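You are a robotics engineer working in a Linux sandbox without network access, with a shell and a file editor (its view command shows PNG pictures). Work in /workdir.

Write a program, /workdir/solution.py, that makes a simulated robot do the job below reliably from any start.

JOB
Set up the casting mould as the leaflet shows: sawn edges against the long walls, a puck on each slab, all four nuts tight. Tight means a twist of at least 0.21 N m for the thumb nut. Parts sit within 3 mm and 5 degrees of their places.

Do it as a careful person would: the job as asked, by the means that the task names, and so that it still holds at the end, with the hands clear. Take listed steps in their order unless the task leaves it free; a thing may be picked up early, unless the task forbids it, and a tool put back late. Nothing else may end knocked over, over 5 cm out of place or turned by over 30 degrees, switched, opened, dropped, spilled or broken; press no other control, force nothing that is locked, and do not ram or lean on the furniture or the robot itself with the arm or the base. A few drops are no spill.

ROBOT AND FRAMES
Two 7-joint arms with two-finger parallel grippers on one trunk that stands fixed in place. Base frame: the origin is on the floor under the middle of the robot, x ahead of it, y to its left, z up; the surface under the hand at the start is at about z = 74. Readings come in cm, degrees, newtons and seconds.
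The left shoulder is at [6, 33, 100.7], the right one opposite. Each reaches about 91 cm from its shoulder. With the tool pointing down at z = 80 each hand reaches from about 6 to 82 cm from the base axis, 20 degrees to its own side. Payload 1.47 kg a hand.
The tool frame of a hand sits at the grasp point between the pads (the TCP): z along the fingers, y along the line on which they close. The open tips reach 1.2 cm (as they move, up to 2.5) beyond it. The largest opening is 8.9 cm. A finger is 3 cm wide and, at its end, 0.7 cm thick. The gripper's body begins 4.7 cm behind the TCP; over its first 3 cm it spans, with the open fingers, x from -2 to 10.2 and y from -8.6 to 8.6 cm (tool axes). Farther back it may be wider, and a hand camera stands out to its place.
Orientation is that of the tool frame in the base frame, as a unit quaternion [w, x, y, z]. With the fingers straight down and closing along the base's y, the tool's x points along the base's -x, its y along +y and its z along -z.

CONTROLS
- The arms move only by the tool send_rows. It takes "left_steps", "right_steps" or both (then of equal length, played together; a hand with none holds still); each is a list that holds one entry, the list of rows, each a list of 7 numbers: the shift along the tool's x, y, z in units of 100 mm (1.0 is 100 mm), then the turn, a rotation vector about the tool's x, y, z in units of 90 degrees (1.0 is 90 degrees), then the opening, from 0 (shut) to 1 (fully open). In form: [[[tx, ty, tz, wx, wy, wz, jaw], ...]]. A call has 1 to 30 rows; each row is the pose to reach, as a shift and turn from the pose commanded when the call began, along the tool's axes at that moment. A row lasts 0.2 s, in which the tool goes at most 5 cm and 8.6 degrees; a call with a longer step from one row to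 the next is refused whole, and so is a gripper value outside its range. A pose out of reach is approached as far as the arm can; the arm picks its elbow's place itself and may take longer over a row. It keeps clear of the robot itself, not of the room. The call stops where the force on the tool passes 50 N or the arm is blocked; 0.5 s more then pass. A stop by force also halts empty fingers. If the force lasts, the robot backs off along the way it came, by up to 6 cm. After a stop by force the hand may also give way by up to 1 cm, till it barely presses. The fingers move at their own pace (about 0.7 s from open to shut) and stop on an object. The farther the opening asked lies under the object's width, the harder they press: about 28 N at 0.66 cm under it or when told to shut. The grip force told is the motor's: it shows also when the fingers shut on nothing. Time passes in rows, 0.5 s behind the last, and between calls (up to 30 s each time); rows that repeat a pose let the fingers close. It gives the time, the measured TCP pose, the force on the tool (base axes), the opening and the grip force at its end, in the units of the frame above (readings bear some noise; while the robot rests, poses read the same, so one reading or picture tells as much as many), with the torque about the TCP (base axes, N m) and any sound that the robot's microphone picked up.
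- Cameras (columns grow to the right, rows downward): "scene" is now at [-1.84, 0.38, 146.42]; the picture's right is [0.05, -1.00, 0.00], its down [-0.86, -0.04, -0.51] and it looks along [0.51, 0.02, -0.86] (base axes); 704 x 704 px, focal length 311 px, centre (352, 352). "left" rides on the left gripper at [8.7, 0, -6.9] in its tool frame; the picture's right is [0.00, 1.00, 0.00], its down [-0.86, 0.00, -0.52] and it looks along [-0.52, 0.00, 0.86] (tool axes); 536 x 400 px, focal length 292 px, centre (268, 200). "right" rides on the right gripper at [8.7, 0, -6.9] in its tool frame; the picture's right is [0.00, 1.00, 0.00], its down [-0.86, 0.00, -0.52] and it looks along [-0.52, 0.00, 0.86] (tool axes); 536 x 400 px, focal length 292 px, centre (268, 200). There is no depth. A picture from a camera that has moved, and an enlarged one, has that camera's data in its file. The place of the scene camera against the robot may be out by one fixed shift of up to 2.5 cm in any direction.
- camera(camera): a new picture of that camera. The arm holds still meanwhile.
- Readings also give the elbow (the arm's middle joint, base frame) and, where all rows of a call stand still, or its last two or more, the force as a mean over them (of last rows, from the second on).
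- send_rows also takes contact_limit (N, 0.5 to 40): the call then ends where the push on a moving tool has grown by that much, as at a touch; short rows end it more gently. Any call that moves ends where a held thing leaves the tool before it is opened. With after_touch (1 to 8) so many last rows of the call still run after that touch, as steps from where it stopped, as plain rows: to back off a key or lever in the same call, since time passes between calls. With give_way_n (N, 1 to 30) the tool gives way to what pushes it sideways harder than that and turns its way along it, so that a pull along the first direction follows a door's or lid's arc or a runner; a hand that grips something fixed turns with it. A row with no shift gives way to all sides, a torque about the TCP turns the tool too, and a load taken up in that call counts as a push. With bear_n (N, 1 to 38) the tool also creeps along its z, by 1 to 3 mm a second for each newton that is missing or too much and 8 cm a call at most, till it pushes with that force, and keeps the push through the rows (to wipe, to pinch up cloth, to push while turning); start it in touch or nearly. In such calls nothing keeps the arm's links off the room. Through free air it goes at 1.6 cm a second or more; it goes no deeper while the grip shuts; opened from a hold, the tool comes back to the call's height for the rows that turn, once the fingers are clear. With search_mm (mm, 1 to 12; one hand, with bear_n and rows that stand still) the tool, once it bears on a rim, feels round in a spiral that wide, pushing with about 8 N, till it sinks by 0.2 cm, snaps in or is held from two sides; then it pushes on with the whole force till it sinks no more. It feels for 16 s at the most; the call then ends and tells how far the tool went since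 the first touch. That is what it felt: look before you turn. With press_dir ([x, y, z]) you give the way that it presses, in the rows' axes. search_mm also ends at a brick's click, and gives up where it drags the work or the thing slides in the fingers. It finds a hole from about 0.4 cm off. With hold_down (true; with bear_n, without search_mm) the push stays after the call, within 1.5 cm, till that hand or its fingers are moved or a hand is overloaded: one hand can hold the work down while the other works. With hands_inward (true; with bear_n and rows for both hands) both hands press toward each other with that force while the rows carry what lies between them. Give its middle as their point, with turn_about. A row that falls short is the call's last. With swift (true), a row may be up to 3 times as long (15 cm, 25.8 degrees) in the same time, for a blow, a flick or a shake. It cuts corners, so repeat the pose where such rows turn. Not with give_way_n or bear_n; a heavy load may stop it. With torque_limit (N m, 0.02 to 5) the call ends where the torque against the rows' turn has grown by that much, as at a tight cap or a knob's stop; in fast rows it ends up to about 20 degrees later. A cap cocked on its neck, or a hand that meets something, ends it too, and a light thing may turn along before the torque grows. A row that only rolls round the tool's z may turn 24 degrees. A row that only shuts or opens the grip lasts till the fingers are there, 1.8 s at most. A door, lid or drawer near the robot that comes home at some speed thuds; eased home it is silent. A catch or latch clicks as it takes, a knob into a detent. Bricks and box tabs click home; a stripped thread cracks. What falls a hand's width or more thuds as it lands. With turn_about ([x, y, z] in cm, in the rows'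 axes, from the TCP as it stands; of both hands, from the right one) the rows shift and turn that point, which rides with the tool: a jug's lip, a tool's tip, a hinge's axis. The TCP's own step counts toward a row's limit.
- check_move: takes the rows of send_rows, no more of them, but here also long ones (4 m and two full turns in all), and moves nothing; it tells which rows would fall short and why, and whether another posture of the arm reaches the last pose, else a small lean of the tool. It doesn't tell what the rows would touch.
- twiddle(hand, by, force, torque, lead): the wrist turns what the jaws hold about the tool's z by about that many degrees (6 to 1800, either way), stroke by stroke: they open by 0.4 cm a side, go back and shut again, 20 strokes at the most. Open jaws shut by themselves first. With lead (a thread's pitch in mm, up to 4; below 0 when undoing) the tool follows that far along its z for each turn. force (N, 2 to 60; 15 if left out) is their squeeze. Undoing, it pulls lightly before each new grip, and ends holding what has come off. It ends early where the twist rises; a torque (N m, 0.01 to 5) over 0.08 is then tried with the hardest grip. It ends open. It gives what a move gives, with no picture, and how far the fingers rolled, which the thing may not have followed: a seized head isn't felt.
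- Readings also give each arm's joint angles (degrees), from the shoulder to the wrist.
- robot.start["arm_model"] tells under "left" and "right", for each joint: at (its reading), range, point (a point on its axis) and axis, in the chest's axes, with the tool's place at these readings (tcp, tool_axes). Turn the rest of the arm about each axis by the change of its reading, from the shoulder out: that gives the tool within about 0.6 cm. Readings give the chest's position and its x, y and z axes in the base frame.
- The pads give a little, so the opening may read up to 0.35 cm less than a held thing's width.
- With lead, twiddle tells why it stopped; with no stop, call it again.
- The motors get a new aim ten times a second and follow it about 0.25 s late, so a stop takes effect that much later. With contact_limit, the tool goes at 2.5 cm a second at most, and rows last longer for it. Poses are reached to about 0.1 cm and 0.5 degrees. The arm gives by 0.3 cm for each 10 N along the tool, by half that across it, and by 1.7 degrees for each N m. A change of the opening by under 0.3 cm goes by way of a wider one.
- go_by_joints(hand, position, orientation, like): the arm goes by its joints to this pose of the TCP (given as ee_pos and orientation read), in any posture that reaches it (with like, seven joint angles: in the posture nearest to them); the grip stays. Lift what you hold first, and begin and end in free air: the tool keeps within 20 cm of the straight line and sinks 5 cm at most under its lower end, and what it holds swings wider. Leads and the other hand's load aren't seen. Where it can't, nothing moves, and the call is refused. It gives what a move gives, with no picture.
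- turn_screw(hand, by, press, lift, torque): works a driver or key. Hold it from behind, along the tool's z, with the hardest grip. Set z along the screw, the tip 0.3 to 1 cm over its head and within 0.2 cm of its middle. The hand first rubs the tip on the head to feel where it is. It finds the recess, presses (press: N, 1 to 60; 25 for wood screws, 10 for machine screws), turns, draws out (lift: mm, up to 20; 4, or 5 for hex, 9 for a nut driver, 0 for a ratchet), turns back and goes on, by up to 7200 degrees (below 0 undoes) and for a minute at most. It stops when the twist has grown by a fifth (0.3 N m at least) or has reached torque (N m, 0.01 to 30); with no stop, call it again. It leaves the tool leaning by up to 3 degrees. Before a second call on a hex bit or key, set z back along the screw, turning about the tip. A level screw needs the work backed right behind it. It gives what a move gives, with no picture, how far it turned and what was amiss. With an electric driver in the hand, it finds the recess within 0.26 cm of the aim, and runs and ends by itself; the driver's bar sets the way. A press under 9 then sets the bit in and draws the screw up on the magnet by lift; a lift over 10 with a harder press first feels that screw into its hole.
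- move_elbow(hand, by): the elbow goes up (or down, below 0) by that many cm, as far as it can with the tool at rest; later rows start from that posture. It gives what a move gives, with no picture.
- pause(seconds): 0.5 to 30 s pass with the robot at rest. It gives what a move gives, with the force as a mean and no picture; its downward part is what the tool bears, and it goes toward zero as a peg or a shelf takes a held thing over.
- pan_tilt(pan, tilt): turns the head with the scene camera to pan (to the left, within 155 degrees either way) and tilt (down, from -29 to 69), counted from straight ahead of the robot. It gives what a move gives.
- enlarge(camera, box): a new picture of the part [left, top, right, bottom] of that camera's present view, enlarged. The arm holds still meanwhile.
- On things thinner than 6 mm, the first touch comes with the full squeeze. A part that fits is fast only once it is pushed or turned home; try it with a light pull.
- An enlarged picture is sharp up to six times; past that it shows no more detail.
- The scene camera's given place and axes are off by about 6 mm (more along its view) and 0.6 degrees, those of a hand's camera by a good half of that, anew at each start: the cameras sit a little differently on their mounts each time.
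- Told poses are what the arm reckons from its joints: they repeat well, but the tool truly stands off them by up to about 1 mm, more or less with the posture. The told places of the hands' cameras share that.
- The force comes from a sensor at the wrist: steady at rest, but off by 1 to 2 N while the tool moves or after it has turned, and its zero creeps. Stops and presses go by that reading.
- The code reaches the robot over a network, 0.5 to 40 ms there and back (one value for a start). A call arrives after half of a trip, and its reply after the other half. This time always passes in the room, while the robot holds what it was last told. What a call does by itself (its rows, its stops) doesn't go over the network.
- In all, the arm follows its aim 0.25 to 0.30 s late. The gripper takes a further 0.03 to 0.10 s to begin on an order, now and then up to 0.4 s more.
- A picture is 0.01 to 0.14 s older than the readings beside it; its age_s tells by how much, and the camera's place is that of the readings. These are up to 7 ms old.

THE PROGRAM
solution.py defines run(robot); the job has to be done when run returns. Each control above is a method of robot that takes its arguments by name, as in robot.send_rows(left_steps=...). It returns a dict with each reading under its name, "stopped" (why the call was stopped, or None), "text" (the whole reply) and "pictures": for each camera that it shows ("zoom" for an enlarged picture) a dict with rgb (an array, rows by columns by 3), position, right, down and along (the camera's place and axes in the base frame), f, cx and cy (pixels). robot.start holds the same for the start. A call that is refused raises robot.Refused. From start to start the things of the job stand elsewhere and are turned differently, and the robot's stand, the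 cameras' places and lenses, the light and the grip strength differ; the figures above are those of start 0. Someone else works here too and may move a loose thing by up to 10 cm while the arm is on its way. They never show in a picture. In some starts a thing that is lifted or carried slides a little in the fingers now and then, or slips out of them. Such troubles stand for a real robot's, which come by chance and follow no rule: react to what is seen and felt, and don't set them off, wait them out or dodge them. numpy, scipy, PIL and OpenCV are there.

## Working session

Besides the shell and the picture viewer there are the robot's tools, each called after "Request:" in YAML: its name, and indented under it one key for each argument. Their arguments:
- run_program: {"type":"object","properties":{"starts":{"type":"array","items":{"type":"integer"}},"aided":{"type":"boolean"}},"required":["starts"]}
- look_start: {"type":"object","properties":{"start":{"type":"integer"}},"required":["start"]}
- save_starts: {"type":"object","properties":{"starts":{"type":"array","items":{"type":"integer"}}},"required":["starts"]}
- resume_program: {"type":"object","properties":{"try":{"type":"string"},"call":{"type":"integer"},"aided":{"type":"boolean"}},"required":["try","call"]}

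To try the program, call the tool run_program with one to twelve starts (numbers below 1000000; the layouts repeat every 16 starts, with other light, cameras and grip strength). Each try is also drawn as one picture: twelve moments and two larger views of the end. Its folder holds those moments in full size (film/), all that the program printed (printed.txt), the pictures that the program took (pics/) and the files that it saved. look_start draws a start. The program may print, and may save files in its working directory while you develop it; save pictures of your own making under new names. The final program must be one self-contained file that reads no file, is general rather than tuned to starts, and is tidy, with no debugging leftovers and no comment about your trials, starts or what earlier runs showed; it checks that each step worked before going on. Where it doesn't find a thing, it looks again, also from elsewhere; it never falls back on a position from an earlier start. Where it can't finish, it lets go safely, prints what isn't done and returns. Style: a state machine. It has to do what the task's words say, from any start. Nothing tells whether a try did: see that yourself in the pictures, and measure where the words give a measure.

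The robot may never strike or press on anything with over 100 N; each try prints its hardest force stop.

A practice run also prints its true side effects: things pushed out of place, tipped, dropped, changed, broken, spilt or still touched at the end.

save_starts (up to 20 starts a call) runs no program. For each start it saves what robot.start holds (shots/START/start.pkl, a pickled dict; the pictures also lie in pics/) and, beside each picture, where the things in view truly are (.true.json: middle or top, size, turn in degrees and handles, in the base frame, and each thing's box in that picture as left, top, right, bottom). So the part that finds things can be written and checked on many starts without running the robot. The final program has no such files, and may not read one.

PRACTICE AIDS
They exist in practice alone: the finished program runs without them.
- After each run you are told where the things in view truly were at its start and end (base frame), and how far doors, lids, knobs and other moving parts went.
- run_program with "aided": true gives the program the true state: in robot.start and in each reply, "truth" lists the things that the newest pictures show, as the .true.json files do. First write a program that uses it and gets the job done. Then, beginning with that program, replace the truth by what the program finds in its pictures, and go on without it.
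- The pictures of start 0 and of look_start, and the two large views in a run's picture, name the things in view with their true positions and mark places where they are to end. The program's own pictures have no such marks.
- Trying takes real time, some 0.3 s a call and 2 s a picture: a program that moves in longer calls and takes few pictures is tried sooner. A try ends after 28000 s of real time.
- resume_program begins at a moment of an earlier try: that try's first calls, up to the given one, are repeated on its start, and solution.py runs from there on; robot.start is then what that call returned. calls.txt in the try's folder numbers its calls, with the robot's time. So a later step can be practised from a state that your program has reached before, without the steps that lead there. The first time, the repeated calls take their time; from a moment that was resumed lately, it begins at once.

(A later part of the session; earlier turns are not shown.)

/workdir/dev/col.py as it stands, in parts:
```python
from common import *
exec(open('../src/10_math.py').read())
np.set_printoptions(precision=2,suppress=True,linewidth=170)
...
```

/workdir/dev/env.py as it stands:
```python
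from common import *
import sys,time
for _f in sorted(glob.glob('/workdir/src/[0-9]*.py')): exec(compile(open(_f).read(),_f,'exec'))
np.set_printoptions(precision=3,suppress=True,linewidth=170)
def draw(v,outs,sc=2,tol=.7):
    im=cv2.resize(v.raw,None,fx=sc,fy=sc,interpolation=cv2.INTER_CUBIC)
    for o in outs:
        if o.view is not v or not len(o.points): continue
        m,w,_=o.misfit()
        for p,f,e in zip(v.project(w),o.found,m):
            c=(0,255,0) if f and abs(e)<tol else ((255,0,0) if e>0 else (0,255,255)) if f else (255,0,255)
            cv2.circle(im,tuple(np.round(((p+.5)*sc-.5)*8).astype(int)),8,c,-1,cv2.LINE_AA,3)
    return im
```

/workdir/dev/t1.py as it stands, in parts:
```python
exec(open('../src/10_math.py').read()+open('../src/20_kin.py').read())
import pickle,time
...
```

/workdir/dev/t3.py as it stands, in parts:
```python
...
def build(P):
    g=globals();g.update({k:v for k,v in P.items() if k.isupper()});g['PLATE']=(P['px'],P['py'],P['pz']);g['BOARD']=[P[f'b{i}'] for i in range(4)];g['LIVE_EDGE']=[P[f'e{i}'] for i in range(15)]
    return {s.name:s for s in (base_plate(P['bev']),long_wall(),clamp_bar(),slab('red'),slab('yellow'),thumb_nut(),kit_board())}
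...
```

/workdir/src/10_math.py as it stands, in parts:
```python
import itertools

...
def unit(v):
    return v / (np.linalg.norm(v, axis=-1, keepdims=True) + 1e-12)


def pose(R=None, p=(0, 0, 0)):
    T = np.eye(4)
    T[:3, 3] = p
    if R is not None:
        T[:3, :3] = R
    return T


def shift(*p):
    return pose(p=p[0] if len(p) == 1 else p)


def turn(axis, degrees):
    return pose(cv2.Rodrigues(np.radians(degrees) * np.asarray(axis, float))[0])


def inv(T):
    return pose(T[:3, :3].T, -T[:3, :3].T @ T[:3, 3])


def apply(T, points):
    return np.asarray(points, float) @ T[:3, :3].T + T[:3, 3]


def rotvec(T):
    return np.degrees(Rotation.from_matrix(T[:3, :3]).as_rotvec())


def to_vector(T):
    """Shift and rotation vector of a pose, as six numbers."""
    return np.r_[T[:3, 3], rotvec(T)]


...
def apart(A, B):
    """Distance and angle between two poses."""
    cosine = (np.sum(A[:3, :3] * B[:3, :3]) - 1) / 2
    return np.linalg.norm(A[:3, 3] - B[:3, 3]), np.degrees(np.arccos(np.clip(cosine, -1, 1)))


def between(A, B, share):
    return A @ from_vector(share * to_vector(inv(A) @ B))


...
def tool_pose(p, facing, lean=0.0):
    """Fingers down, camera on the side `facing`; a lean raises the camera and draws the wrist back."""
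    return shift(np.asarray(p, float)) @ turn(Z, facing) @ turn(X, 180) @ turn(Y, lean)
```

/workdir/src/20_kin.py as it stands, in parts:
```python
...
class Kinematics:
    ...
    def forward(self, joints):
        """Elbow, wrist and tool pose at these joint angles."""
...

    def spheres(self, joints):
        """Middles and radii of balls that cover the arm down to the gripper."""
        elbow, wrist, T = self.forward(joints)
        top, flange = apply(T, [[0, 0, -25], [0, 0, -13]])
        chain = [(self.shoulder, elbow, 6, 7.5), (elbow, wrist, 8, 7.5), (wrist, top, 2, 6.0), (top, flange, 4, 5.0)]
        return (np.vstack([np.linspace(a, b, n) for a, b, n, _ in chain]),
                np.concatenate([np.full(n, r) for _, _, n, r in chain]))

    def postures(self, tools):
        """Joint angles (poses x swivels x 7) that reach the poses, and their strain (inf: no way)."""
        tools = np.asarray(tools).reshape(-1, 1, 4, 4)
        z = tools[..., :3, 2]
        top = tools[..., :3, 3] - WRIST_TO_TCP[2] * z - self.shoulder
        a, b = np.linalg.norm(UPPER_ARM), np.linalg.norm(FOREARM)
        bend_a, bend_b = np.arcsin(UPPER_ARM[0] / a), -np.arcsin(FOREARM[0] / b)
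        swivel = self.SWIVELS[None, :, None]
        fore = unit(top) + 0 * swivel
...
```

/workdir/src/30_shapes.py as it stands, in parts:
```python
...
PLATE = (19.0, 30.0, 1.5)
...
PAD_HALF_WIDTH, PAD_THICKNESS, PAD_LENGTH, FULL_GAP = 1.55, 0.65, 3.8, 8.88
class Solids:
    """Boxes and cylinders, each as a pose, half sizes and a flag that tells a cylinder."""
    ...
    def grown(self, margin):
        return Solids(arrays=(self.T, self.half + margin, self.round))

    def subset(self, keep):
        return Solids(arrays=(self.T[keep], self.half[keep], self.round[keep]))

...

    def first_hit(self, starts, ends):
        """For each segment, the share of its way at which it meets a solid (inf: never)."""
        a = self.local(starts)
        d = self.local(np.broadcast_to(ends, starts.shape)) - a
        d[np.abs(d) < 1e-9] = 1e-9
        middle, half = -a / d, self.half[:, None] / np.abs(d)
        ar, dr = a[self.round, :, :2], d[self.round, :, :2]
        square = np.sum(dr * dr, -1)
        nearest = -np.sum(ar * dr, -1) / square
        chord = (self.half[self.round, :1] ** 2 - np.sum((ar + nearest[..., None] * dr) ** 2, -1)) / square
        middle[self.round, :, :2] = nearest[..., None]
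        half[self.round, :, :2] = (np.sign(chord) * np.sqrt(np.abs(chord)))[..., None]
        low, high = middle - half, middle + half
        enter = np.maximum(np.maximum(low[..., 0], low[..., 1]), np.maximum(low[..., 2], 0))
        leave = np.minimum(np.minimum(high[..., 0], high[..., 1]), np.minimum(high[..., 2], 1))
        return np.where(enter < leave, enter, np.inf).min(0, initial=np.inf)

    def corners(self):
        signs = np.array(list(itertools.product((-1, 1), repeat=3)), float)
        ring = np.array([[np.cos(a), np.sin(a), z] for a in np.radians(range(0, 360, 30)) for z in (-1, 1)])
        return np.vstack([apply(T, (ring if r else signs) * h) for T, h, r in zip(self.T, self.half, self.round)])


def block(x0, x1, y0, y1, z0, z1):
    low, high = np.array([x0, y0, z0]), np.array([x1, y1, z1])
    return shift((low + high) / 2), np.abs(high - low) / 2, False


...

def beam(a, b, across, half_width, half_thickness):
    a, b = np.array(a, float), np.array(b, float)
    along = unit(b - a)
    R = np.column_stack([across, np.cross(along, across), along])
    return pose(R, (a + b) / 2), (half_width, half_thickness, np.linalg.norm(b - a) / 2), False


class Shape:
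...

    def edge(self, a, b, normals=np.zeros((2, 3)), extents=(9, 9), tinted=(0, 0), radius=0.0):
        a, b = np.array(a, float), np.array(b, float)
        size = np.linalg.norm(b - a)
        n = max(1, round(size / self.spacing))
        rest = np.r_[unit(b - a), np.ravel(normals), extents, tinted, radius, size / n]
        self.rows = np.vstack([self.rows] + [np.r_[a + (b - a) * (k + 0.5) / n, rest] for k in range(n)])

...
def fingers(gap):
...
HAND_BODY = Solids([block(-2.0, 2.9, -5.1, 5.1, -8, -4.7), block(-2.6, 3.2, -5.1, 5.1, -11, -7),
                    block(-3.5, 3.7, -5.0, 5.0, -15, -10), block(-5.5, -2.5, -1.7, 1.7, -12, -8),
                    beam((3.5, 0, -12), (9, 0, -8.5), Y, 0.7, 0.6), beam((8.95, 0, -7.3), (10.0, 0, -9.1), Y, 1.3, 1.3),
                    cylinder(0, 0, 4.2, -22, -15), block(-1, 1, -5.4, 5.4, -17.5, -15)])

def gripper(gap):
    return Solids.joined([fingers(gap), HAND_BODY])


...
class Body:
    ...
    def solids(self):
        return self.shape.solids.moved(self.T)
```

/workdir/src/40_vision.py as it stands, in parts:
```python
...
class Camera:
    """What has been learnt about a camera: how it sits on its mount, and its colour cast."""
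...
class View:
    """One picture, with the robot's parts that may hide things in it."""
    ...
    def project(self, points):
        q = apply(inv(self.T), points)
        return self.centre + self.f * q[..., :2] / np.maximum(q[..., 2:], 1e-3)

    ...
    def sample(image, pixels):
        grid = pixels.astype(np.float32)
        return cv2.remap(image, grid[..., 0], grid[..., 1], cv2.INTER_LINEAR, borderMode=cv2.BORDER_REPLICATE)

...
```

View /workdir/m.png

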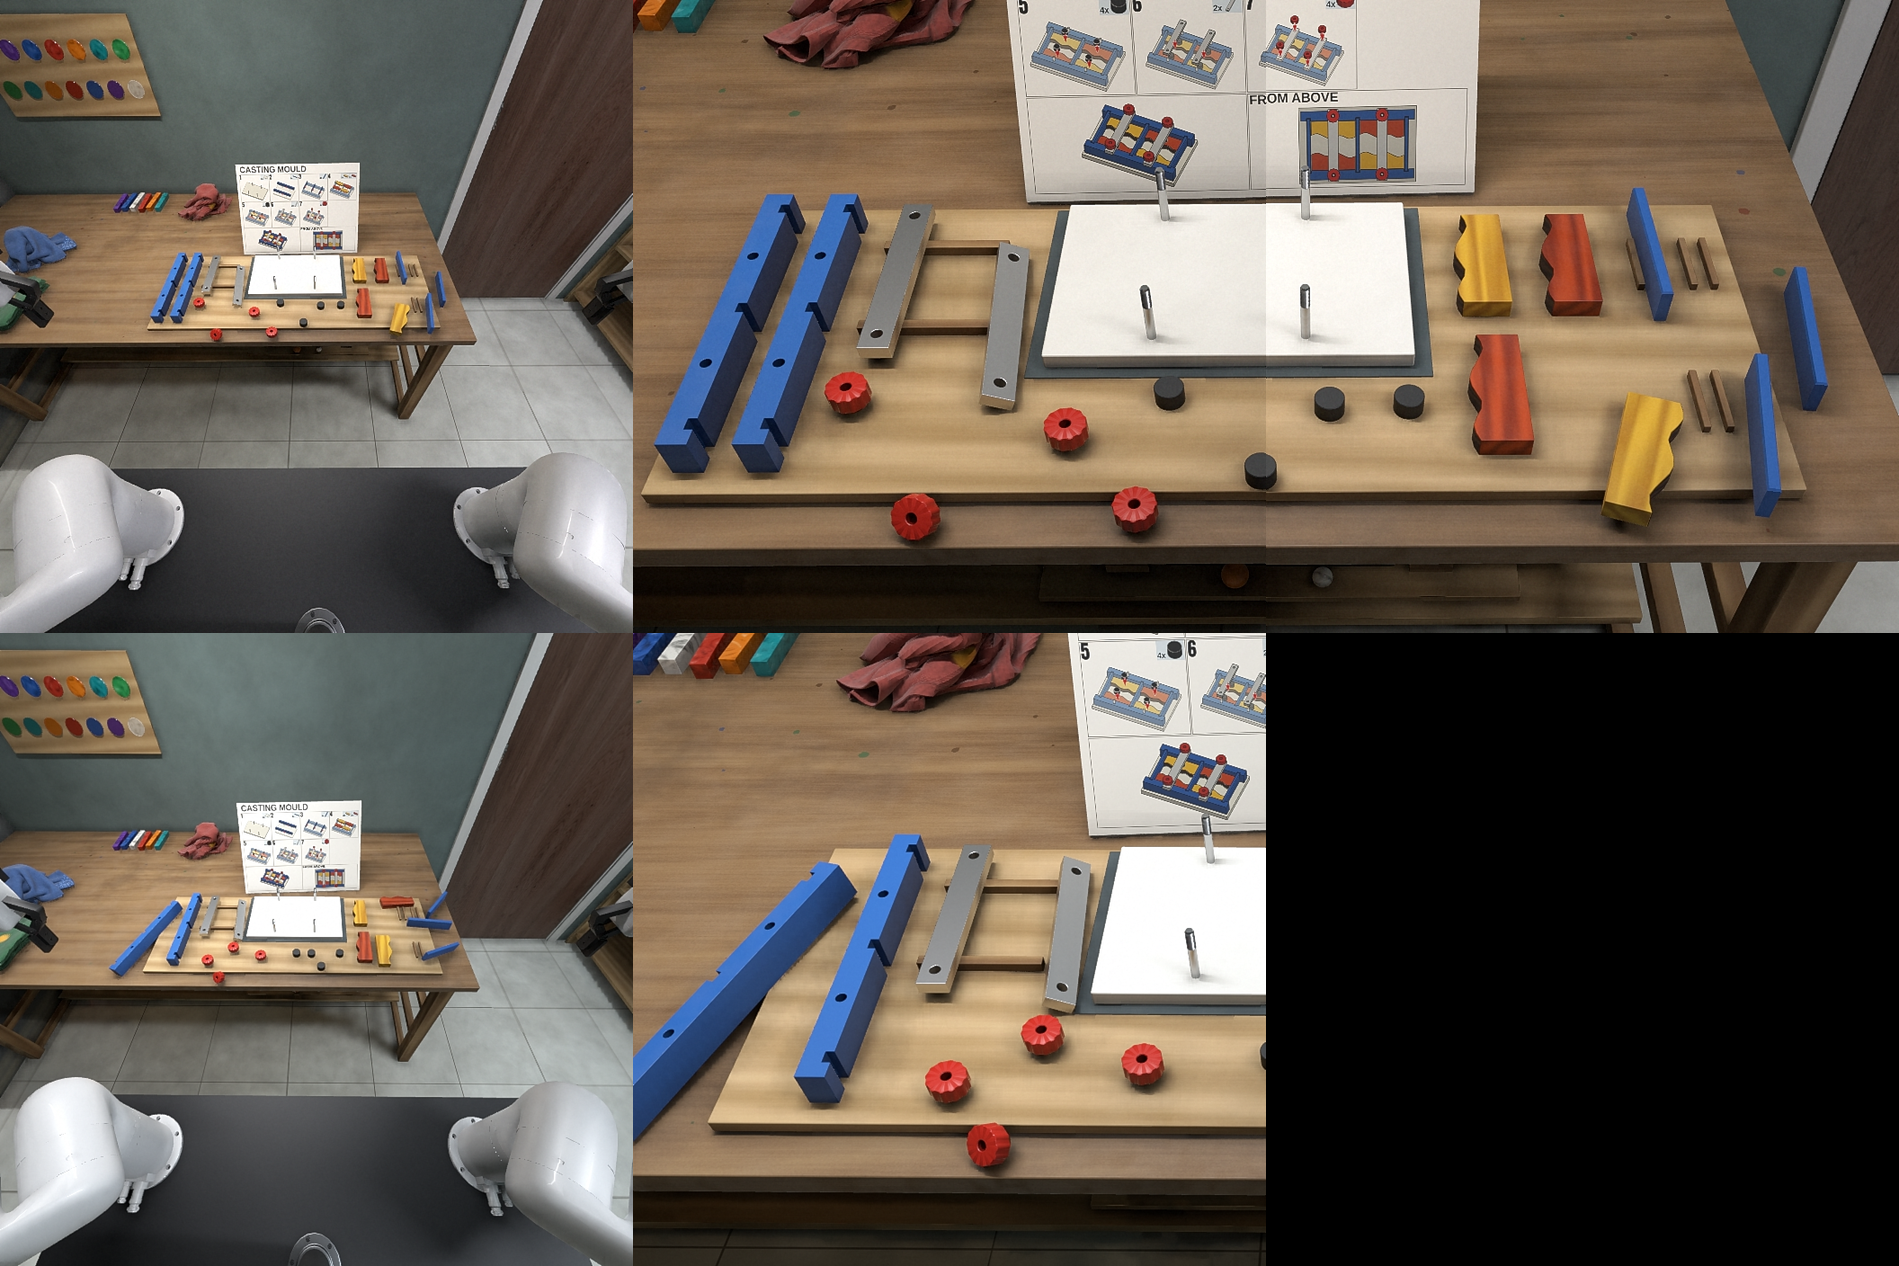

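```bash
cd /workdir; python3 - <<'E'
s=open('src/30_shapes.py').read()
s=s.replace('''def block(x0''','''class Hull:
    """Solids with points on their edges, to tell how near two things come."""

    def __init__(self, solids, points=None):
        self.solids, self.points = solids, solids.corners() if points is None else points

    def moved(self, T):
        return Hull(self.solids.moved(T), apply(T, self.points))

    def near(self, point, reach):
        return Hull(self.solids.near(point, reach), self.points[np.linalg.norm(self.points - point, axis=1) < reach])

    @staticmethod
    def joined(hulls):
        return Hull(Solids.joined([h.solids for h in hulls]), np.vstack([np.zeros((0, 3))] + [h.points for h in hulls]))

    def gap(self, other, enough=3.0):
        return min(self.solids.nearest(other.points, enough), other.solids.nearest(self.points, enough))


def block(x0''',1)
s=s.replace('''    def first_hit(''','''    def nearest(self, points, enough):
        """The least distance of any point, if that is under `enough`."""
        extent = np.einsum("sij,sj->si", np.abs(self.T[:, :3, :3]), self.half) + enough
        low, high = self.T[:, :3, 3] - extent, self.T[:, :3, 3] + extent
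        points = points[np.all((points > low.min(0, initial=1e9)) & (points < high.max(0, initial=-1e9)), 1)]
        if not len(points):
            return enough
        close = np.all((low < points.max(0)) & (high > points.min(0)), 1)
        return min(enough, self.subset(close).distance(points).min())

    def first_hit(''',1)
s=s.replace('''def beam(a, b, across, half_width, half_thickness):''','''def rod(a, b, radius):
    return *beam(a, b, unit(np.cross(b - a, [0.3, 0.9, 0.1])), radius, radius)[:2], True


def beam(a, b, across, half_width, half_thickness):''')
s=s.replace('''    def edge(self, a, b,''','''    @functools.cached_property
    def hull(self):
        return Hull(self.solids, np.vstack([self.corners, self.point[::2]]))

    def edge(self, a, b,''')
s=s.replace('''def gripper(gap):
    return Solids.joined([fingers(gap), HAND_BODY])
''','''@functools.lru_cache(None)
def gripper_at(millimetres):
    return Hull(Solids.joined([fingers(millimetres / 10), HAND_BODY]))


def gripper(gap):
    return gripper_at(round(10 * float(np.clip(gap, 0, FULL_GAP))))
''')
s+='''
    def hull(self):
        return self.shape.hull.moved(self.T)
'''
open('src/30_shapes.py','w').write(s.replace("moved(self.T)\n\n\n    def hull","moved(self.T)\n\n    def hull"))
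s=open('src/10_math.py').read().replace("import itertools","import functools\nimport itertools");open('src/10_math.py','w').write(s)
s=open('src/20_kin.py').read()
a=s.index('    def spheres');b=s.index('    def postures')
s=s[:a]+'''    def links(self, joints):
        """Both ends and the radius of each link down to the gripper."""
        elbow, wrist, T = self.forward(joints)
        top, flange = apply(T, [[0, 0, -25], [0, 0, -15]])
        return [(self.shoulder, elbow, 7.0), (elbow, wrist, 7.0), (wrist, top, 5.5), (top, flange, 4.5)]

    def balls(self, joints):
        """Middles and radii of balls that cover the links."""
        return np.vstack([np.c_[np.linspace(a, b, 7), np.full(7, r)] for a, b, r in self.links(joints)])

'''+s[b:]
s+='''
    def joints(self, tool):
        q, strain = self.postures(tool)
        return q[0, strain[0].argmin()]


def gap_between_balls(a, b):
    return (np.linalg.norm(a[:, None, :3] - b[None, :, :3], axis=2) - a[:, None, 3] - b[None, :, 3]).min()
'''
open('src/20_kin.py','w').write(s)
E
cat > src/50_rig.py <<'E'

# ---------------------------------------------------------------------------
# The robot: arms, moves and pictures
# ---------------------------------------------------------------------------

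HAND_CAMERA = shift(8.7, 0, -6.96) @ turn(Y, -31.2) @ turn(Z, 90)
ROWS_PER_CALL = 20


class Trouble(Exception):
    """A step did not go as planned."""


def line(A, B, step=4.0, spin=8.0):
    """Poses from A (left out) to B, at most `step` cm and `spin` degrees apart."""
    distance, degrees = apart(A, B)
    n = int(max(1, np.ceil(distance / step), np.ceil(degrees / spin)))
    return [between(A, B, k / n) for k in range(1, n + 1)]


def sweep(A, B, twist, bow):
    """Poses from A to B that turn by `twist` about the vertical and bow out by the vector `bow`."""
    tilt = rotvec(turn(Z, -twist) @ B @ inv(A))
    length = np.linalg.norm(B[:3, 3] - A[:3, 3]) + np.pi * np.linalg.norm(bow)
    n = int(max(1, np.ceil(length / 4.5), np.ceil((abs(twist) + np.linalg.norm(tilt)) / 8.2)))
    return [pose((turn(Z, s * twist) @ turn(tilt, s) @ A)[:3, :3],
                 A[:3, 3] + s * (B[:3, 3] - A[:3, 3]) + np.sin(np.pi * s) * bow) for s in np.arange(1, n + 1) / n]


class Arm:
    def __init__(self, name, start):
        self.name, self.camera = name, Camera(name)
        self.kinematics = Kinematics(start["arm_model"][name], start["chest position"])
        self.side = self.kinematics.side
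        self.rest = tool_pose(self.kinematics.shoulder + [30, 16 * self.side, 1], -20 * self.side, 10)
        self.held, self.grip = None, None
        self.read(start)
        self.jaw = self.gap

    def read(self, reply):
        w, *xyz = reply[f"{self.name}_orientation"]
        self.T = pose(Rotation.from_quat([*xyz, w]).as_matrix(), reply[f"{self.name}_ee_pos"])
        self.gap, self.squeeze = reply[f"{self.name}_finger_gap"], reply[f"{self.name}_grip_force"]
        self.force, self.torque, self.joints = (np.array(reply[f"{self.name}_{key}"], float)
                                                for key in ("wrist_force", "torque", "joint angles"))
        if self.held:
            self.held.T = self.T @ self.grip

    def take(self, body):
        self.held, self.grip = body, inv(self.T) @ body.T

    def load(self):
        """The gripper with what it holds, in the tool's frame."""
        return Hull.joined([gripper(self.gap)] + ([self.held.shape.hull.moved(self.grip)] if self.held else []))

    def links(self):
        return Solids([rod(a - 0.6 * r * unit(b - a), b + 0.6 * r * unit(b - a), r)
                       for a, b, r in self.kinematics.links(self.joints)])

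    def reaches(self, poses):
        return bool(np.isfinite(self.kinematics.strain(poses)).all())


class Rig:
    def __init__(self, robot):
        self.robot = robot
        self.arms = self.left, self.right = Arm("left", robot.start), Arm("right", robot.start)
        self.head = Camera("scene")
        self.overview = None

    def other(self, arm):
        return self.right if arm is self.left else self.left

    def call(self, control, **arguments):
        try:
            reply = getattr(self.robot, control)(**arguments)
        except self.robot.Refused as refusal:
            raise Trouble(f"{control} was refused: {refusal}") from None
        for arm in self.arms:
            if f"{arm.name}_ee_pos" in reply:
                arm.read(reply)
        return reply

    def play(self, paths, **options):
        """Takes each arm through its list of poses. Returns why that ended early, or None."""
        count = max(len(path) for path in paths.values())
        for first in range(0, count, ROWS_PER_CALL):
            steps = {}
            for arm, path in paths.items():
                poses = (list(path) + [path[-1]] * (count - len(path)))[first:first + ROWS_PER_CALL]
                jaw = float(np.clip(arm.jaw / FULL_GAP, 0, 1))
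                rows = [to_vector(inv(arm.T) @ T) / [10, 10, 10, 90, 90, 90] for T in poses]
                steps[f"{arm.name}_steps"] = [[row.tolist() + [jaw] for row in rows]]
            stopped = self.call("send_rows", **steps, **options)["stopped"]
            if stopped:
                return stopped
        return None

    def move(self, arm, goal, step=4.0, **options):
        return self.play({arm: line(arm.T, goal, step)}, **options)

    def set_jaw(self, arm, gap):
        arm.jaw = gap
        self.play({arm: [arm.T] * 2})

    def route(self, arm, goal, obstacles, cruise):
        """A free way to the goal, as low and as straight as can be, or None."""
        start, load, other = arm.T, arm.load(), self.other(arm)
        obstacles = Hull.joined([obstacles, other.load().moved(other.T)])
        other_links = other.kinematics.balls(other.joints)
        ends = [load.moved(T) for T in (start, goal)]
        end_gaps = [hull.gap(obstacles) for hull in ends]
        x, y, z, w = Rotation.from_matrix((goal @ inv(start))[:3, :3]).as_quat(canonical=True)
        twist = np.degrees(2 * np.arctan2(z, w))
        home = unit((arm.kinematics.shoulder - (start[:3, 3] + goal[:3, 3]) / 2) * [1, 1, 0])

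        def clear(T, joints):
            need = min(1.5, *(g - 0.1 + 0.1 * max(0, apart(T, E)[0] - 5) for g, E in zip(end_gaps, (start, goal))))
            return (load.moved(T).gap(obstacles, 1.6) > need
                    and gap_between_balls(arm.kinematics.balls(joints), other_links) > 0)

        for bow, above, turning in itertools.product((0, 5, 12, -8, 22), (-99, 0, 6, 16),
                                                     (twist, twist - np.copysign(360, twist))):
            rises = [max(0, cruise + above - hull.points[:, 2].min()) for hull in ends]
            A, B = (shift(rise * (Z + 0.04 * max(bow, 0) * home)) @ T for rise, T in zip(rises, (start, goal)))
            path = ((line(start, A) if rises[0] else []) + sweep(A, B, turning, bow * home)
                    + (line(B, goal) if rises[1] else []))
            q, strain = arm.kinematics.postures(path)
            q = q[np.arange(len(q)), strain.argmin(1)]
            if (np.isfinite(strain.min(1)).all() and np.abs(np.diff(np.r_[arm.joints[6], q[:, 6]])).max() < 70
                    and all(map(clear, path, q))):
                return path
        return None

    def travel(self, arm, goal, obstacles, cruise):
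        """Goes to the goal round the obstacles; `cruise` is a height that clears the kit."""
        for _ in range(3):
            distance, degrees = apart(arm.T, goal)
            if distance < 0.5 and degrees < 1.5:
                return
            path = self.route(arm, goal, obstacles, cruise)
            if path is None:
                raise Trouble(f"no free way for the {arm.name} hand")
            stopped = self.play({arm: path})
            if stopped:
                raise Trouble(stopped)
        if apart(arm.T, goal)[0] > 1.0:
            raise Trouble(f"the {arm.name} hand fell short")

    def swing(self, arm, goal):
        """Goes by the joints, through free air, into the posture that suits the goal."""
        *xyz, w = Rotation.from_matrix(goal[:3, :3]).as_quat().tolist()
        self.call("go_by_joints", hand=arm.name, position=goal[:3, 3].tolist(), orientation=[w, *xyz],
                  like=arm.kinematics.joints(goal).tolist())

    def view_of(self, picture, camera):
        parts = [solids for arm in self.arms
                 for solids in (gripper(arm.gap).solids.moved(arm.T).grown(0.25), arm.links())]
        return View(picture, camera, Solids.joined(parts))

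    def snap(self, camera):
        view = self.view_of(self.call("camera", camera=camera.name)["pictures"][camera.name], camera)
        if camera is self.head:
            self.overview = view
        return view

    def zoom(self, points):
        """An enlarged picture from the head that takes in these points."""
        size = self.overview.size
        pixels = self.overview.project(points)
        side = int(np.clip(np.ptp(pixels, axis=0).max() + 8, size.min() / 6, size.min()))
        left, top = np.clip((pixels.min(0) + pixels.max(0) - side) / 2, 0, size - side).astype(int).tolist()
        reply = self.call("enlarge", camera="scene", box=[left, top, left + side, top + side])
        return self.view_of(reply["pictures"]["zoom"], self.head)
E
cat > src/45_find.py <<'E'

# ---------------------------------------------------------------------------
# Finding things in pictures
# ---------------------------------------------------------------------------

def stencil(half_x, half_y, yaw, cell, reach):
    """A turned rectangle on a grid whose rows run along x."""
    n = int(np.ceil(reach / cell))
    x, y = np.mgrid[-n:n + 1, -n:n + 1] * cell
    c, s = np.cos(np.radians(yaw)), np.sin(np.radians(yaw))
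    inside = np.minimum(half_x - np.abs(c * x + s * y), half_y - np.abs(c * y - s * x))
    return np.clip(inside / cell + 0.5, 0, 1).astype(np.float32)


def spot_plate(view, height):
    """The pose at which a pale rectangle of the plate's size stands out most, and by how much."""
    cell = 0.5
    grid = np.stack(np.meshgrid(np.arange(25, 105, cell), np.arange(-50, 50, cell), [height], indexing="ij"), -1)[:, :, 0]
    paleness = View.sample(view.rgb.min(-1), view.project(grid))
    paleness = np.minimum(paleness / np.percentile(paleness, 98), 1) ** 2
    best = (-1, None)
    for yaw in range(-30, 31, 3):
        inner, outer = (stencil(PLATE[0] / 2 + m, PLATE[1] / 2 + m, yaw, cell, 21) for m in (0.3, 2.0))
        core = stencil(PLATE[0] / 2 - 0.3, PLATE[1] / 2 - 0.3, yaw, cell, 21)
        mean, square = (cv2.filter2D(paleness ** k, -1, core / core.sum()) for k in (1, 2))
        around = cv2.filter2D(paleness, -1, (outer - inner) / np.sum(outer - inner))
        score = mean - around - np.sqrt(np.maximum(square - mean ** 2, 0))
        at = np.unravel_index(score.argmax(), score.shape)
        if score[at] > best[0]:
            best = (score[at], shift(grid[at]) @ turn(Z, yaw))
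    return best
E
cat > dev/build.py <<'E'
import sys,glob
# python3 dev/build.py [extra files...]
parts=[open(f).read().strip('\n') for f in sorted(glob.glob('/workdir/src/[0-9]*.py'))+sys.argv[1:]]
s='\n\n\n'.join(parts)+'\n'
compile(s,'solution.py','exec')
open('/workdir/solution.py','w').write(s);print(len(s.split('\n')),'lines')
E
cat > dev/x_collect.py <<'E'
import pickle
def run(robot):
    rig=Rig(robot);log=[]
    def keep(v,tag):
        log.append(dict(rgb=v.raw,told=v.told,f=v.f,centre=v.centre,cam=v.camera.name,blockers=(v.blockers.T,v.blockers.half,v.blockers.round),tag=tag));return v
    for a in rig.arms: rig.swing(a,a.rest)
    rig.call('pan_tilt',pan=0,tilt=50)
    v=keep(rig.snap(rig.head),'all')
    sc,P=spot_plate(v,77.15);print(sc,to_vector(P))
    for y0,y1 in ((15,60),(-25,25),(-58,-15)):
        keep(rig.zoom(apply(P,list(itertools.product((-27,14),(y0,y1),(-3,2))))),'zoom')
    keep(rig.zoom(apply(P,list(itertools.product((12,22),(-25,25),(-3,28))))),'leaf')
    ob=Hull(Solids([block(-40,60,-80,80,-20,6),block(12,30,-24,24,0,28)])).moved(P)
    for a in rig.arms:
        s=a.side
        for tag,t,d,fa,le in (('side',(-8,43*s,0),32,-5*s,31),('side',(-6,30*s,0),28,-50*s,42),('plate',(0,3*s,0),27,-55*s,55),('plate',(-3,0,0),26,-10*s,42),('front',(-18,12*s,0),27,-10*s,31)):
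            C=[]
            for df,dl in itertools.product(range(-60,61,10),range(-30,31,5)):
                T=tool_pose((0,0,0),fa+df,le+dl);T=shift(apply(P,t)-apply(T@HAND_CAMERA,d*Z))@T
                C.append((T,abs(df)/30+abs(dl)/10))
            cost=a.kinematics.strain([c[0] for c in C])+[c[1] for c in C]
            for i in np.argsort(cost):
                if a.load().moved(C[i][0]).gap(ob)>1.5: break
            try: rig.travel(a,C[i][0],ob,85)
            except Trouble as e: print(tag,e,cost[i])
            keep(rig.snap(a.camera),tag)
        rig.travel(a,a.rest,ob,85)
    pickle.dump(log,open('log.pkl','wb'))
E
python3 dev/build.py dev/x_collect.py; cd dev; cat > t6.py <<'E'
exec(open('env.py').read())
for k in range(1,7):
    c=load(f'../runs/003_start{k}/pics/004_scene');t=time.time()
    s,T=spot_plate(View(c,Camera('scene'),Solids()),77.15);print(k,s,to_vector(T),time.time()-t)
class R: start=pickle.load(open('../shots/1/start.pkl','rb'))
rig=Rig(R)
for a in rig.arms:
    print(a.kinematics.strain(a.rest),a.kinematics.joints(a.rest)); a.T=a.rest;a.joints=a.kinematics.joints(a.rest)
P=shift(76,7,77.15)
ob=Hull(Solids([block(-40,60,-80,80,-20,6),block(12,30,-24,24,0,28)])).moved(P)
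t=time.time();p=rig.route(rig.left,tool_pose((70,7,90),-30,30),ob,85);print(len(p),time.time()-t)
E
python3 t6.py
```

```text
1001 lines
1 0.6496472 [78.    7.   77.15  0.    0.    0.  ] 0.42159032821655273Traceback (most recent call last):
  File "/workdir/dev/t6.py", line 3, in <module>
    c=load(f'../runs/003_start{k}/pics/004_scene');t=time.time()
  File "/workdir/dev/common.py", line 5, in load
    c=json.load(open(p+'.json'))
                ~~~~^^^^^^^^^^^
FileNotFoundError: [Errno 2] No such file or directory: '../runs/003_start2/pics/004_scene.json'
```

```bash
cd /workdir/dev; sed -i "s#load(f'../runs/003_start{k}/pics/004_scene')#load(sorted(glob.glob(f'../runs/003_start{k}/pics/*_scene.png'))[-1])#" t6.py; python3 t6.py; sed -i 's/block(12,30/block(10,30/' x_collect.py; cd ..; python3 dev/build.py dev/x_collect.py
```

```text
1 0.6496472 [78.    7.   77.15  0.    0.    0.  ] 0.5225708484649658
2 0.69981563 [72.5   7.   77.15  0.    0.    0.  ] 0.2934730052947998
3 0.6848635 [76.5   7.   77.15  0.    0.    0.  ] 0.24247336387634277
4 0.6726507 [74.    7.   77.15  0.    0.    0.  ] 0.20810484886169434
5 0.6942876 [71.5  -3.   77.15  0.    0.    0.  ] 0.2676362991333008
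6 0.6801852 [78.5   1.5  77.15  0.    0.    0.  ] 0.39626550674438477
[0.002] [ -3.26  -36.02  -24.105 140.023  -7.602  66.402 -41.427]
[0.002] [ -3.26  -36.02  -24.105 140.023  -7.602  66.402 -41.427]
13 0.02277207374572754
1001 lines
```

Request:
run_program:
  starts: [17,20]

```text
start 17: the program ran to its end; ended at 39 s after 28 calls; force stops 0; side effects: none; picture: runs/006_start17/film.png
truly, at the start (base frame, cm): long mould wall middle [70.5, 47.5, 77.1], turned -180.0 degrees; long mould wall middle [70.5, 41.8, 77.1], turned -180.0 degrees; short mould wall middle [78.5, -28.8, 77.1], turned -90.0 degrees; short mould wall middle [69.6, -40.3, 75.7], turned -98.0 degrees; short mould wall middle [58.1, -33.6, 77.1], turned 80.0 degrees; red live-edge slab middle [63.0, -14.2, 76.3], turned 0.0 degrees; hold-down puck middle [63.2, 11.5, 76.2], turned -86.0 degrees; yellow live-edge slab middle [56.3, -24.6, 76.3], turned 162.0 degrees; hold-down puck middle [55.3, 4.1, 76.2], turned -73.0 degrees; yellow live-edge slab middle [78.0, -14.2, 76.3], turned 0.0 degrees; hold-down puck middle [62.0, -1.1, 76.2], turned -7.0 degrees; red live-edge slab middle [78.0, -21.7, 76.3], turned 0.0 degrees; hold-down puck middle [62.2, -7.3, 76.2], turned -118.0 degrees; clamp bar middle [76.0, 35.5, 77.0], turned -90.0 degrees; clamp bar middle [71.0, 25.7, 76.5], turned -85.0 degrees; thumb nut middle [62.8, 36.6, 76.5], turned -68.0 degrees
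truly, at the end (base frame, cm): long mould wall middle [70.5, 47.5, 77.1], turned -180.0 degrees; long mould wall middle [70.5, 41.8, 77.1], turned -180.0 degrees; short mould wall middle [78.5, -28.8, 77.1], turned -90.0 degrees; short mould wall middle [69.6, -40.3, 75.7], turned -98.0 degrees; short mould wall middle [58.1, -33.6, 77.1], turned 80.0 degrees; red live-edge slab middle [63.0, -14.2, 76.3], turned 0.0 degrees; hold-down puck middle [63.2, 11.5, 76.2], turned -86.0 degrees; yellow live-edge slab middle [56.3, -24.6, 76.3], turned 162.0 degrees; hold-down puck middle [55.3, 4.1, 76.2], turned -73.0 degrees; yellow live-edge slab middle [78.0, -14.2, 76.3], turned 0.0 degrees; hold-down puck middle [62.0, -1.1, 76.2], turned -7.0 degrees; red live-edge slab middle [78.0, -21.7, 76.3], turned 0.0 degrees; hold-down puck middle [62.2, -7.3, 76.2], turned -118.0 degrees; clamp bar middle [76.0, 35.5, 77.0], turned -90.0 degrees; clamp bar middle [71.0, 25.7, 76.5], turned -85.0 degrees; thumb nut middle [62.8, 36.6, 76.5], turned -68.0 degrees
0.64485097 [77.5   5.5  77.15  0.    0.    0.  ]
plate no free way for the left hand 0.4091831312369448
front no free way for the left hand 0.17713984711201192
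plate no free way for the right hand 0.29428252440451275

start 20: the program ran to its end; ended at 28 s after 26 calls; force stops 0; side effects: none; picture: runs/006_start20/film.png
truly, at the start (base frame, cm): long mould wall middle [61.7, 52.5, 76.8], turned -21.0 degrees; long mould wall middle [65.5, 41.8, 77.1], turned -180.0 degrees; short mould wall middle [67.4, -36.2, 77.1], turned 174.0 degrees; short mould wall middle [78.1, -41.8, 75.7], turned -129.0 degrees; short mould wall middle [56.0, -37.1, 77.0], turned 27.0 degrees; red live-edge slab middle [58.0, -14.2, 76.3], turned 0.0 degrees; hold-down puck middle [55.5, 6.1, 76.2], turned -8.0 degrees; yellow live-edge slab middle [56.6, -20.4, 76.3], turned 179.0 degrees; hold-down puck middle [55.4, 1.6, 76.2], turned -152.0 degrees; yellow live-edge slab middle [73.0, -14.2, 76.3], turned 0.0 degrees; hold-down puck middle [50.6, -1.3, 76.2], turned 42.0 degrees; red live-edge slab middle [78.9, -27.8, 76.3], turned -83.0 degrees; hold-down puck middle [55.5, -6.9, 76.2], turned -56.0 degrees; clamp bar middle [71.0, 35.5, 77.0], turned -90.0 degrees; clamp bar middle [69.5, 25.4, 76.5], turned -85.0 degrees; thumb nut middle [52.1, 31.8, 76.5], turned -60.0 degrees
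truly, at the end (base frame, cm): long mould wall middle [61.7, 52.5, 76.8], turned -21.0 degrees; long mould wall middle [65.5, 41.8, 77.1], turned -180.0 degrees; short mould wall middle [67.4, -36.2, 77.1], turned 174.0 degrees; short mould wall middle [78.1, -41.8, 75.7], turned -129.0 degrees; short mould wall middle [56.0, -37.1, 77.0], turned 27.0 degrees; red live-edge slab middle [58.0, -14.2, 76.3], turned 0.0 degrees; hold-down puck middle [55.5, 6.1, 76.2], turned -8.0 degrees; yellow live-edge slab middle [56.6, -20.4, 76.3], turned 179.0 degrees; hold-down puck middle [55.4, 1.6, 76.2], turned -152.0 degrees; yellow live-edge slab middle [73.0, -14.2, 76.3], turned 0.0 degrees; hold-down puck middle [50.6, -1.3, 76.2], turned 42.0 degrees; red live-edge slab middle [78.9, -27.8, 76.3], turned -83.0 degrees; hold-down puck middle [55.5, -6.9, 76.2], turned -56.0 degrees; clamp bar middle [71.0, 35.5, 77.0], turned -90.0 degrees; clamp bar middle [69.5, 25.4, 76.5], turned -85.0 degrees; thumb nut middle [52.1, 31.8, 76.5], turned -60.0 degrees
0.70393145 [74.    7.5  77.15  0.    0.    0.  ]
plate no free way for the left hand 0.4652126914968445
front no free way for the left hand 0.19413354025942714
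plate no free way for the right hand 0.2557136585790864
front no free way for the right hand 0.15005459250238687
```

```bash
cd /workdir; cat runs/006_start20/calls.txt; ls runs/006_start20/pics
```

```text
1 3.0 s go_by_joints
2 5.7 s go_by_joints
3 6.7 s pan_tilt
4 6.8 s camera
5 7.0 s enlarge
6 7.1 s enlarge
7 7.1 s enlarge
8 7.2 s enlarge
9 8.9 s send_rows
10 9.0 s camera
11 11.1 s send_rows
12 11.1 s camera
13 12.9 s send_rows
14 12.9 s camera
15 13.1 s camera
16 13.3 s camera
17 16.1 s send_rows
18 18.1 s send_rows
19 18.1 s camera
20 21.1 s send_rows
21 21.1 s camera
22 23.0 s send_rows
23 23.0 s camera
24 23.2 s camera
25 23.5 s camera
26 27.7 s send_rows
000_left.json
000_left.png
000_right.json
000_right.png
000_scene.json
000_scene.png
005_scene.json
005_scene.png
006_zoom.json
006_zoom.png
007_zoom.json
007_zoom.png
008_zoom.json
008_zoom.png
009_zoom.json
009_zoom.png
011_left.json
011_left.png
013_left.json
013_left.png
016_left.json
016_left.png
017_left.json
017_left.png
018_left.json
018_left.png
022_right.json
022_right.png
024_right.json
024_right.png
026_right.json
026_right.png
027_right.json
027_right.png
029_right.json
029_right.png
```

View /workdir/runs/006_start20/film.png

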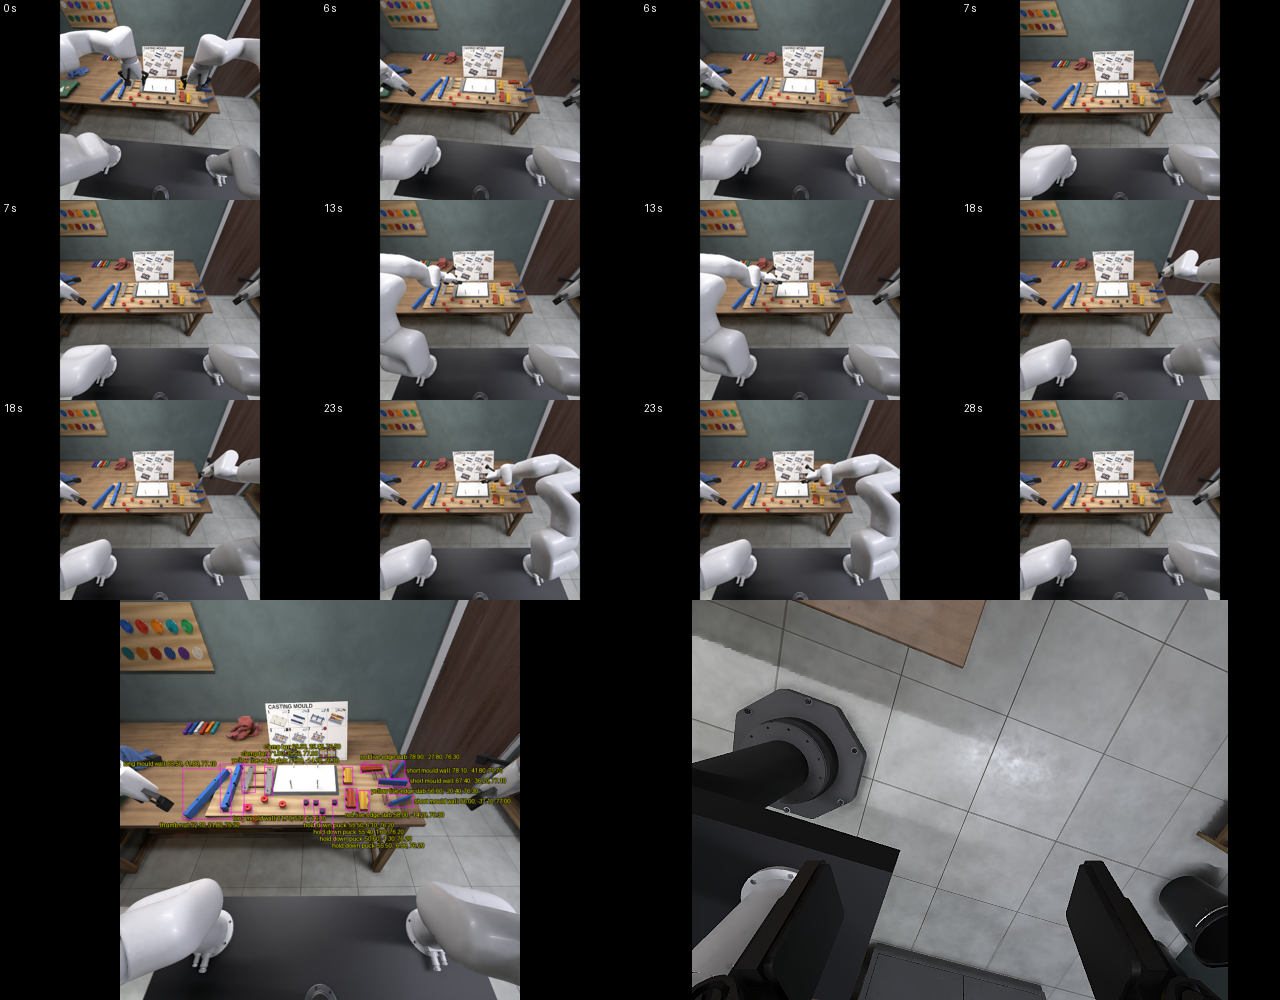

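```bash
cd /workdir; sed -i 's/q\[:, 6\]\])).max() < 70/q[:, 6]])).max() < 180/' src/50_rig.py
cat > dev/x_trace.py <<'E'
import pickle,time,sys,io,builtins
np.set_printoptions(precision=2,suppress=True,linewidth=200)
_tr=open('trace.txt','w');_n=[0,0.0];_views=open('views.pkl','wb');_nv=[0]
def note(*a):
    builtins.print(f'#{_n[0]} {_n[1]:.0f}s',*a,file=_tr);_tr.flush()
def print(*a):
    builtins.print(*a);note('PRINT',*a)
_call=Rig.call
def _traced(self,control,**kw):
    _n[0]+=1
    try: r=_call(self,control,**kw)
    except Trouble as e: note('REFUSED',e);raise
    _n[1]=r.get('time_s',_n[1])
    if control in('camera','enlarge'): return r
    opts={k:v for k,v in kw.items() if not k.endswith('steps') and k not in('position','orientation','like')}
    extra=[l for l in r['text'].split('\n') if not l.startswith(('left_','right_','left joints','right joints','chest','head','time','stops so'))]
    for a in self.arms:
        if a.name+'_steps' in kw or kw.get('hand')==a.name:
            st=kw.get(a.name+'_steps')
            note('  >',a.name[0],control if not st else f'{len(st[0])}r',opts or '','p',a.T[:3,3],'z',a.T[:3,2],'f',a.force,'t',a.torque,'gap',a.gap,a.squeeze,'q',a.joints.round().astype(int),*extra)
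    return r
Rig.call=_traced
_view_of=Rig.view_of
def _kept(self,picture,camera):
    v=_view_of(self,picture,camera);v.n=_nv[0];_nv[0]+=1;note('  > view',v.n,camera.name)
    pickle.dump(dict(png=cv2.imencode('.jpg',v.raw[...,::-1],[cv2.IMWRITE_JPEG_QUALITY,97,cv2.IMWRITE_JPEG_SAMPLING_FACTOR,cv2.IMWRITE_JPEG_SAMPLING_FACTOR_444])[1],told=v.told,f=v.f,centre=v.centre,cam=camera.name,blockers=(v.blockers.T,v.blockers.half,v.blockers.round),mount=camera.mount.copy(),balance=camera.balance.copy(),call=_n[0],tools={a.name:(a.T,a.gap,a.joints) for a in self.arms}),_views);_views.flush()
    return v
Rig.view_of=_kept
E
python3 - <<'E'
s=open('dev/x_collect.py').read()
a=s.index("    def keep");b=s.index("    for a in rig.arms: rig.swing")
s=s[:a]+"    keep=lambda v,t:v\n"+s[b:]
s=s.replace("    pickle.dump(log,open('log.pkl','wb'))\n","")
open('dev/x_collect.py','w').write(s)
E
cat >> dev/env.py <<'E'
def read_views(run,learnt=False):
    f=open(glob.glob(f'/workdir/runs/{run}/views.pkl')[0],'rb');V=[];cams={n:Camera(n) for n in ('left','right','scene')}
    while True:
        try: d=pickle.load(f)
        except Exception: break
        T=d['told'];c=cams[d['cam']]
        v=View(dict(rgb=cv2.imdecode(d['png'],1)[...,::-1].copy(),position=T[:3,3],right=T[:3,0],down=T[:3,1],along=T[:3,2],f=d['f'],cx=d['centre'][0]+.5,cy=d['centre'][1]+.5),c,Solids(arrays=d['blockers']))
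        if learnt: c.mount[:]=d['mount'];c.balance[:]=d['balance']
        v.tools=d['tools'];v.n=len(V);V.append(v)
    return V,cams
E
python3 dev/build.py dev/x_trace.py dev/x_collect.py; df -h /workdir | tail -1
```

```text
1029 lines
/dev/vda        252G  1.6G   80G   2% /
```

Request:
run_program:
  starts: [17]

```text
start 17: the program ran to its end; ended at 36 s after 30 calls; force stops 0; side effects: none; picture: runs/007_start17/film.png
truly, at the start (base frame, cm): long mould wall middle [70.5, 47.5, 77.1], turned -180.0 degrees; long mould wall middle [70.5, 41.8, 77.1], turned -180.0 degrees; short mould wall middle [78.5, -28.8, 77.1], turned -90.0 degrees; short mould wall middle [69.6, -40.3, 75.7], turned -98.0 degrees; short mould wall middle [58.1, -33.6, 77.1], turned 80.0 degrees; red live-edge slab middle [63.0, -14.2, 76.3], turned 0.0 degrees; hold-down puck middle [63.2, 11.5, 76.2], turned -86.0 degrees; yellow live-edge slab middle [56.3, -24.6, 76.3], turned 162.0 degrees; hold-down puck middle [55.3, 4.1, 76.2], turned -73.0 degrees; yellow live-edge slab middle [78.0, -14.2, 76.3], turned 0.0 degrees; hold-down puck middle [62.0, -1.1, 76.2], turned -7.0 degrees; red live-edge slab middle [78.0, -21.7, 76.3], turned 0.0 degrees; hold-down puck middle [62.2, -7.3, 76.2], turned -118.0 degrees; clamp bar middle [76.0, 35.5, 77.0], turned -90.0 degrees; clamp bar middle [71.0, 25.7, 76.5], turned -85.0 degrees; thumb nut middle [62.8, 36.6, 76.5], turned -68.0 degrees
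truly, at the end (base frame, cm): long mould wall middle [70.5, 47.5, 77.1], turned -180.0 degrees; long mould wall middle [70.5, 41.8, 77.1], turned -180.0 degrees; short mould wall middle [78.5, -28.8, 77.1], turned -90.0 degrees; short mould wall middle [69.6, -40.3, 75.7], turned -98.0 degrees; short mould wall middle [58.1, -33.6, 77.1], turned 80.0 degrees; red live-edge slab middle [63.0, -14.2, 76.3], turned 0.0 degrees; hold-down puck middle [63.2, 11.5, 76.2], turned -86.0 degrees; yellow live-edge slab middle [56.3, -24.6, 76.3], turned 162.0 degrees; hold-down puck middle [55.3, 4.1, 76.2], turned -73.0 degrees; yellow live-edge slab middle [78.0, -14.2, 76.3], turned 0.0 degrees; hold-down puck middle [62.0, -1.1, 76.2], turned -7.0 degrees; red live-edge slab middle [78.0, -21.7, 76.3], turned 0.0 degrees; hold-down puck middle [62.2, -7.3, 76.2], turned -118.0 degrees; clamp bar middle [76.0, 35.5, 77.0], turned -90.0 degrees; clamp bar middle [71.0, 25.7, 76.5], turned -85.0 degrees; thumb nut middle [62.8, 36.6, 76.5], turned -68.0 degrees
0.6494703 [77.5   5.5  77.15  0.    0.    0.  ]
```

```bash
cd /workdir; grep -v view runs/007_start17/trace.txt | sed 's/ f \[.*gap/ gap/' | cut -c1-220; du -sh runs/007_start17
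```

```text
#1 3s   > l go_by_joints {'hand': 'left'} p [ 36.01  49.05 101.66] z [ 0.16 -0.06 -0.98] gap 8.88 0.1 q [ -4 -36 -24 140  -7  66 -42]
#2 6s   > r go_by_joints {'hand': 'right'} p [ 35.96 -48.95 101.67] z [ 0.16  0.06 -0.98] gap 8.88 0.1 q [ -3 -36 -24 140  -8  66 -41]
#4 7s PRINT 0.6494703 [77.5   5.5  77.15  0.    0.    0.  ]
#9 10s   > l 7r  p [65.73 49.01 98.76] z [ 0.51 -0.04 -0.86] gap 8.88 0.1 q [  7  12 -25 111  31  32 -44]
#11 12s   > l 7r  p [67.01 40.86 93.53] z [ 0.43 -0.51 -0.74] gap 8.88 0.1 q [  -8   21  -12  104   57   54 -104]
#13 15s   > l 6r  p [71.61 16.98 90.85] z [ 0.47 -0.67 -0.57] gap 8.88 0.0 q [   5   28    1  102   82   39 -114]
#15 17s   > l 8r  p [67.85  6.52 91.66] z [ 0.66 -0.12 -0.74] gap 8.88 0.0 q [ 68  34 -44 110  48   6 -18]
#17 20s   > l 4r  p [55.8  18.02 93.86] z [ 0.51 -0.09 -0.86] gap 8.88 0.1 q [ 120   16 -100  138   32   17  -15]
#19 22s   > l 9r  p [ 35.94  48.91 101.8 ] z [ 0.16 -0.06 -0.98] gap 8.88 0.1 q [ 116   36 -156  139   24   72  -70]
#20 24s   > r 8r  p [ 65.74 -37.87  98.77] z [ 0.51  0.04 -0.86] gap 8.88 0.1 q [ 11   6 -17 118  16  26 -23]
#22 26s   > r 7r  p [ 66.93 -29.9   93.65] z [ 0.44  0.51 -0.74] gap 8.88 0.1 q [ -3  16  -3 112  59  41 -98]
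#24 28s   > r 6r  p [73.16 -6.68 90.67] z [ 0.34  0.74 -0.58] gap 8.88 0.1 q [   6   38   10   89   69   38 -105]
#26 31s   > r 9r  p [67.93  4.25 91.75] z [ 0.66  0.12 -0.74] gap 8.88 0.1 q [ 77  48 -52  96  43  16   0]
#28 34s   > r 4r  p [55.8  -7.01 93.81] z [ 0.5   0.09 -0.86] gap 8.88 0.2 q [108  25 -80 128  33  22  -2]
#30 36s   > r 11r  p [ 35.78 -48.93 101.64] z [ 0.17  0.06 -0.98] gap 8.88 0.1 q [ 117   36 -156  140   24   71  -70]
13M	runs/007_start17
```

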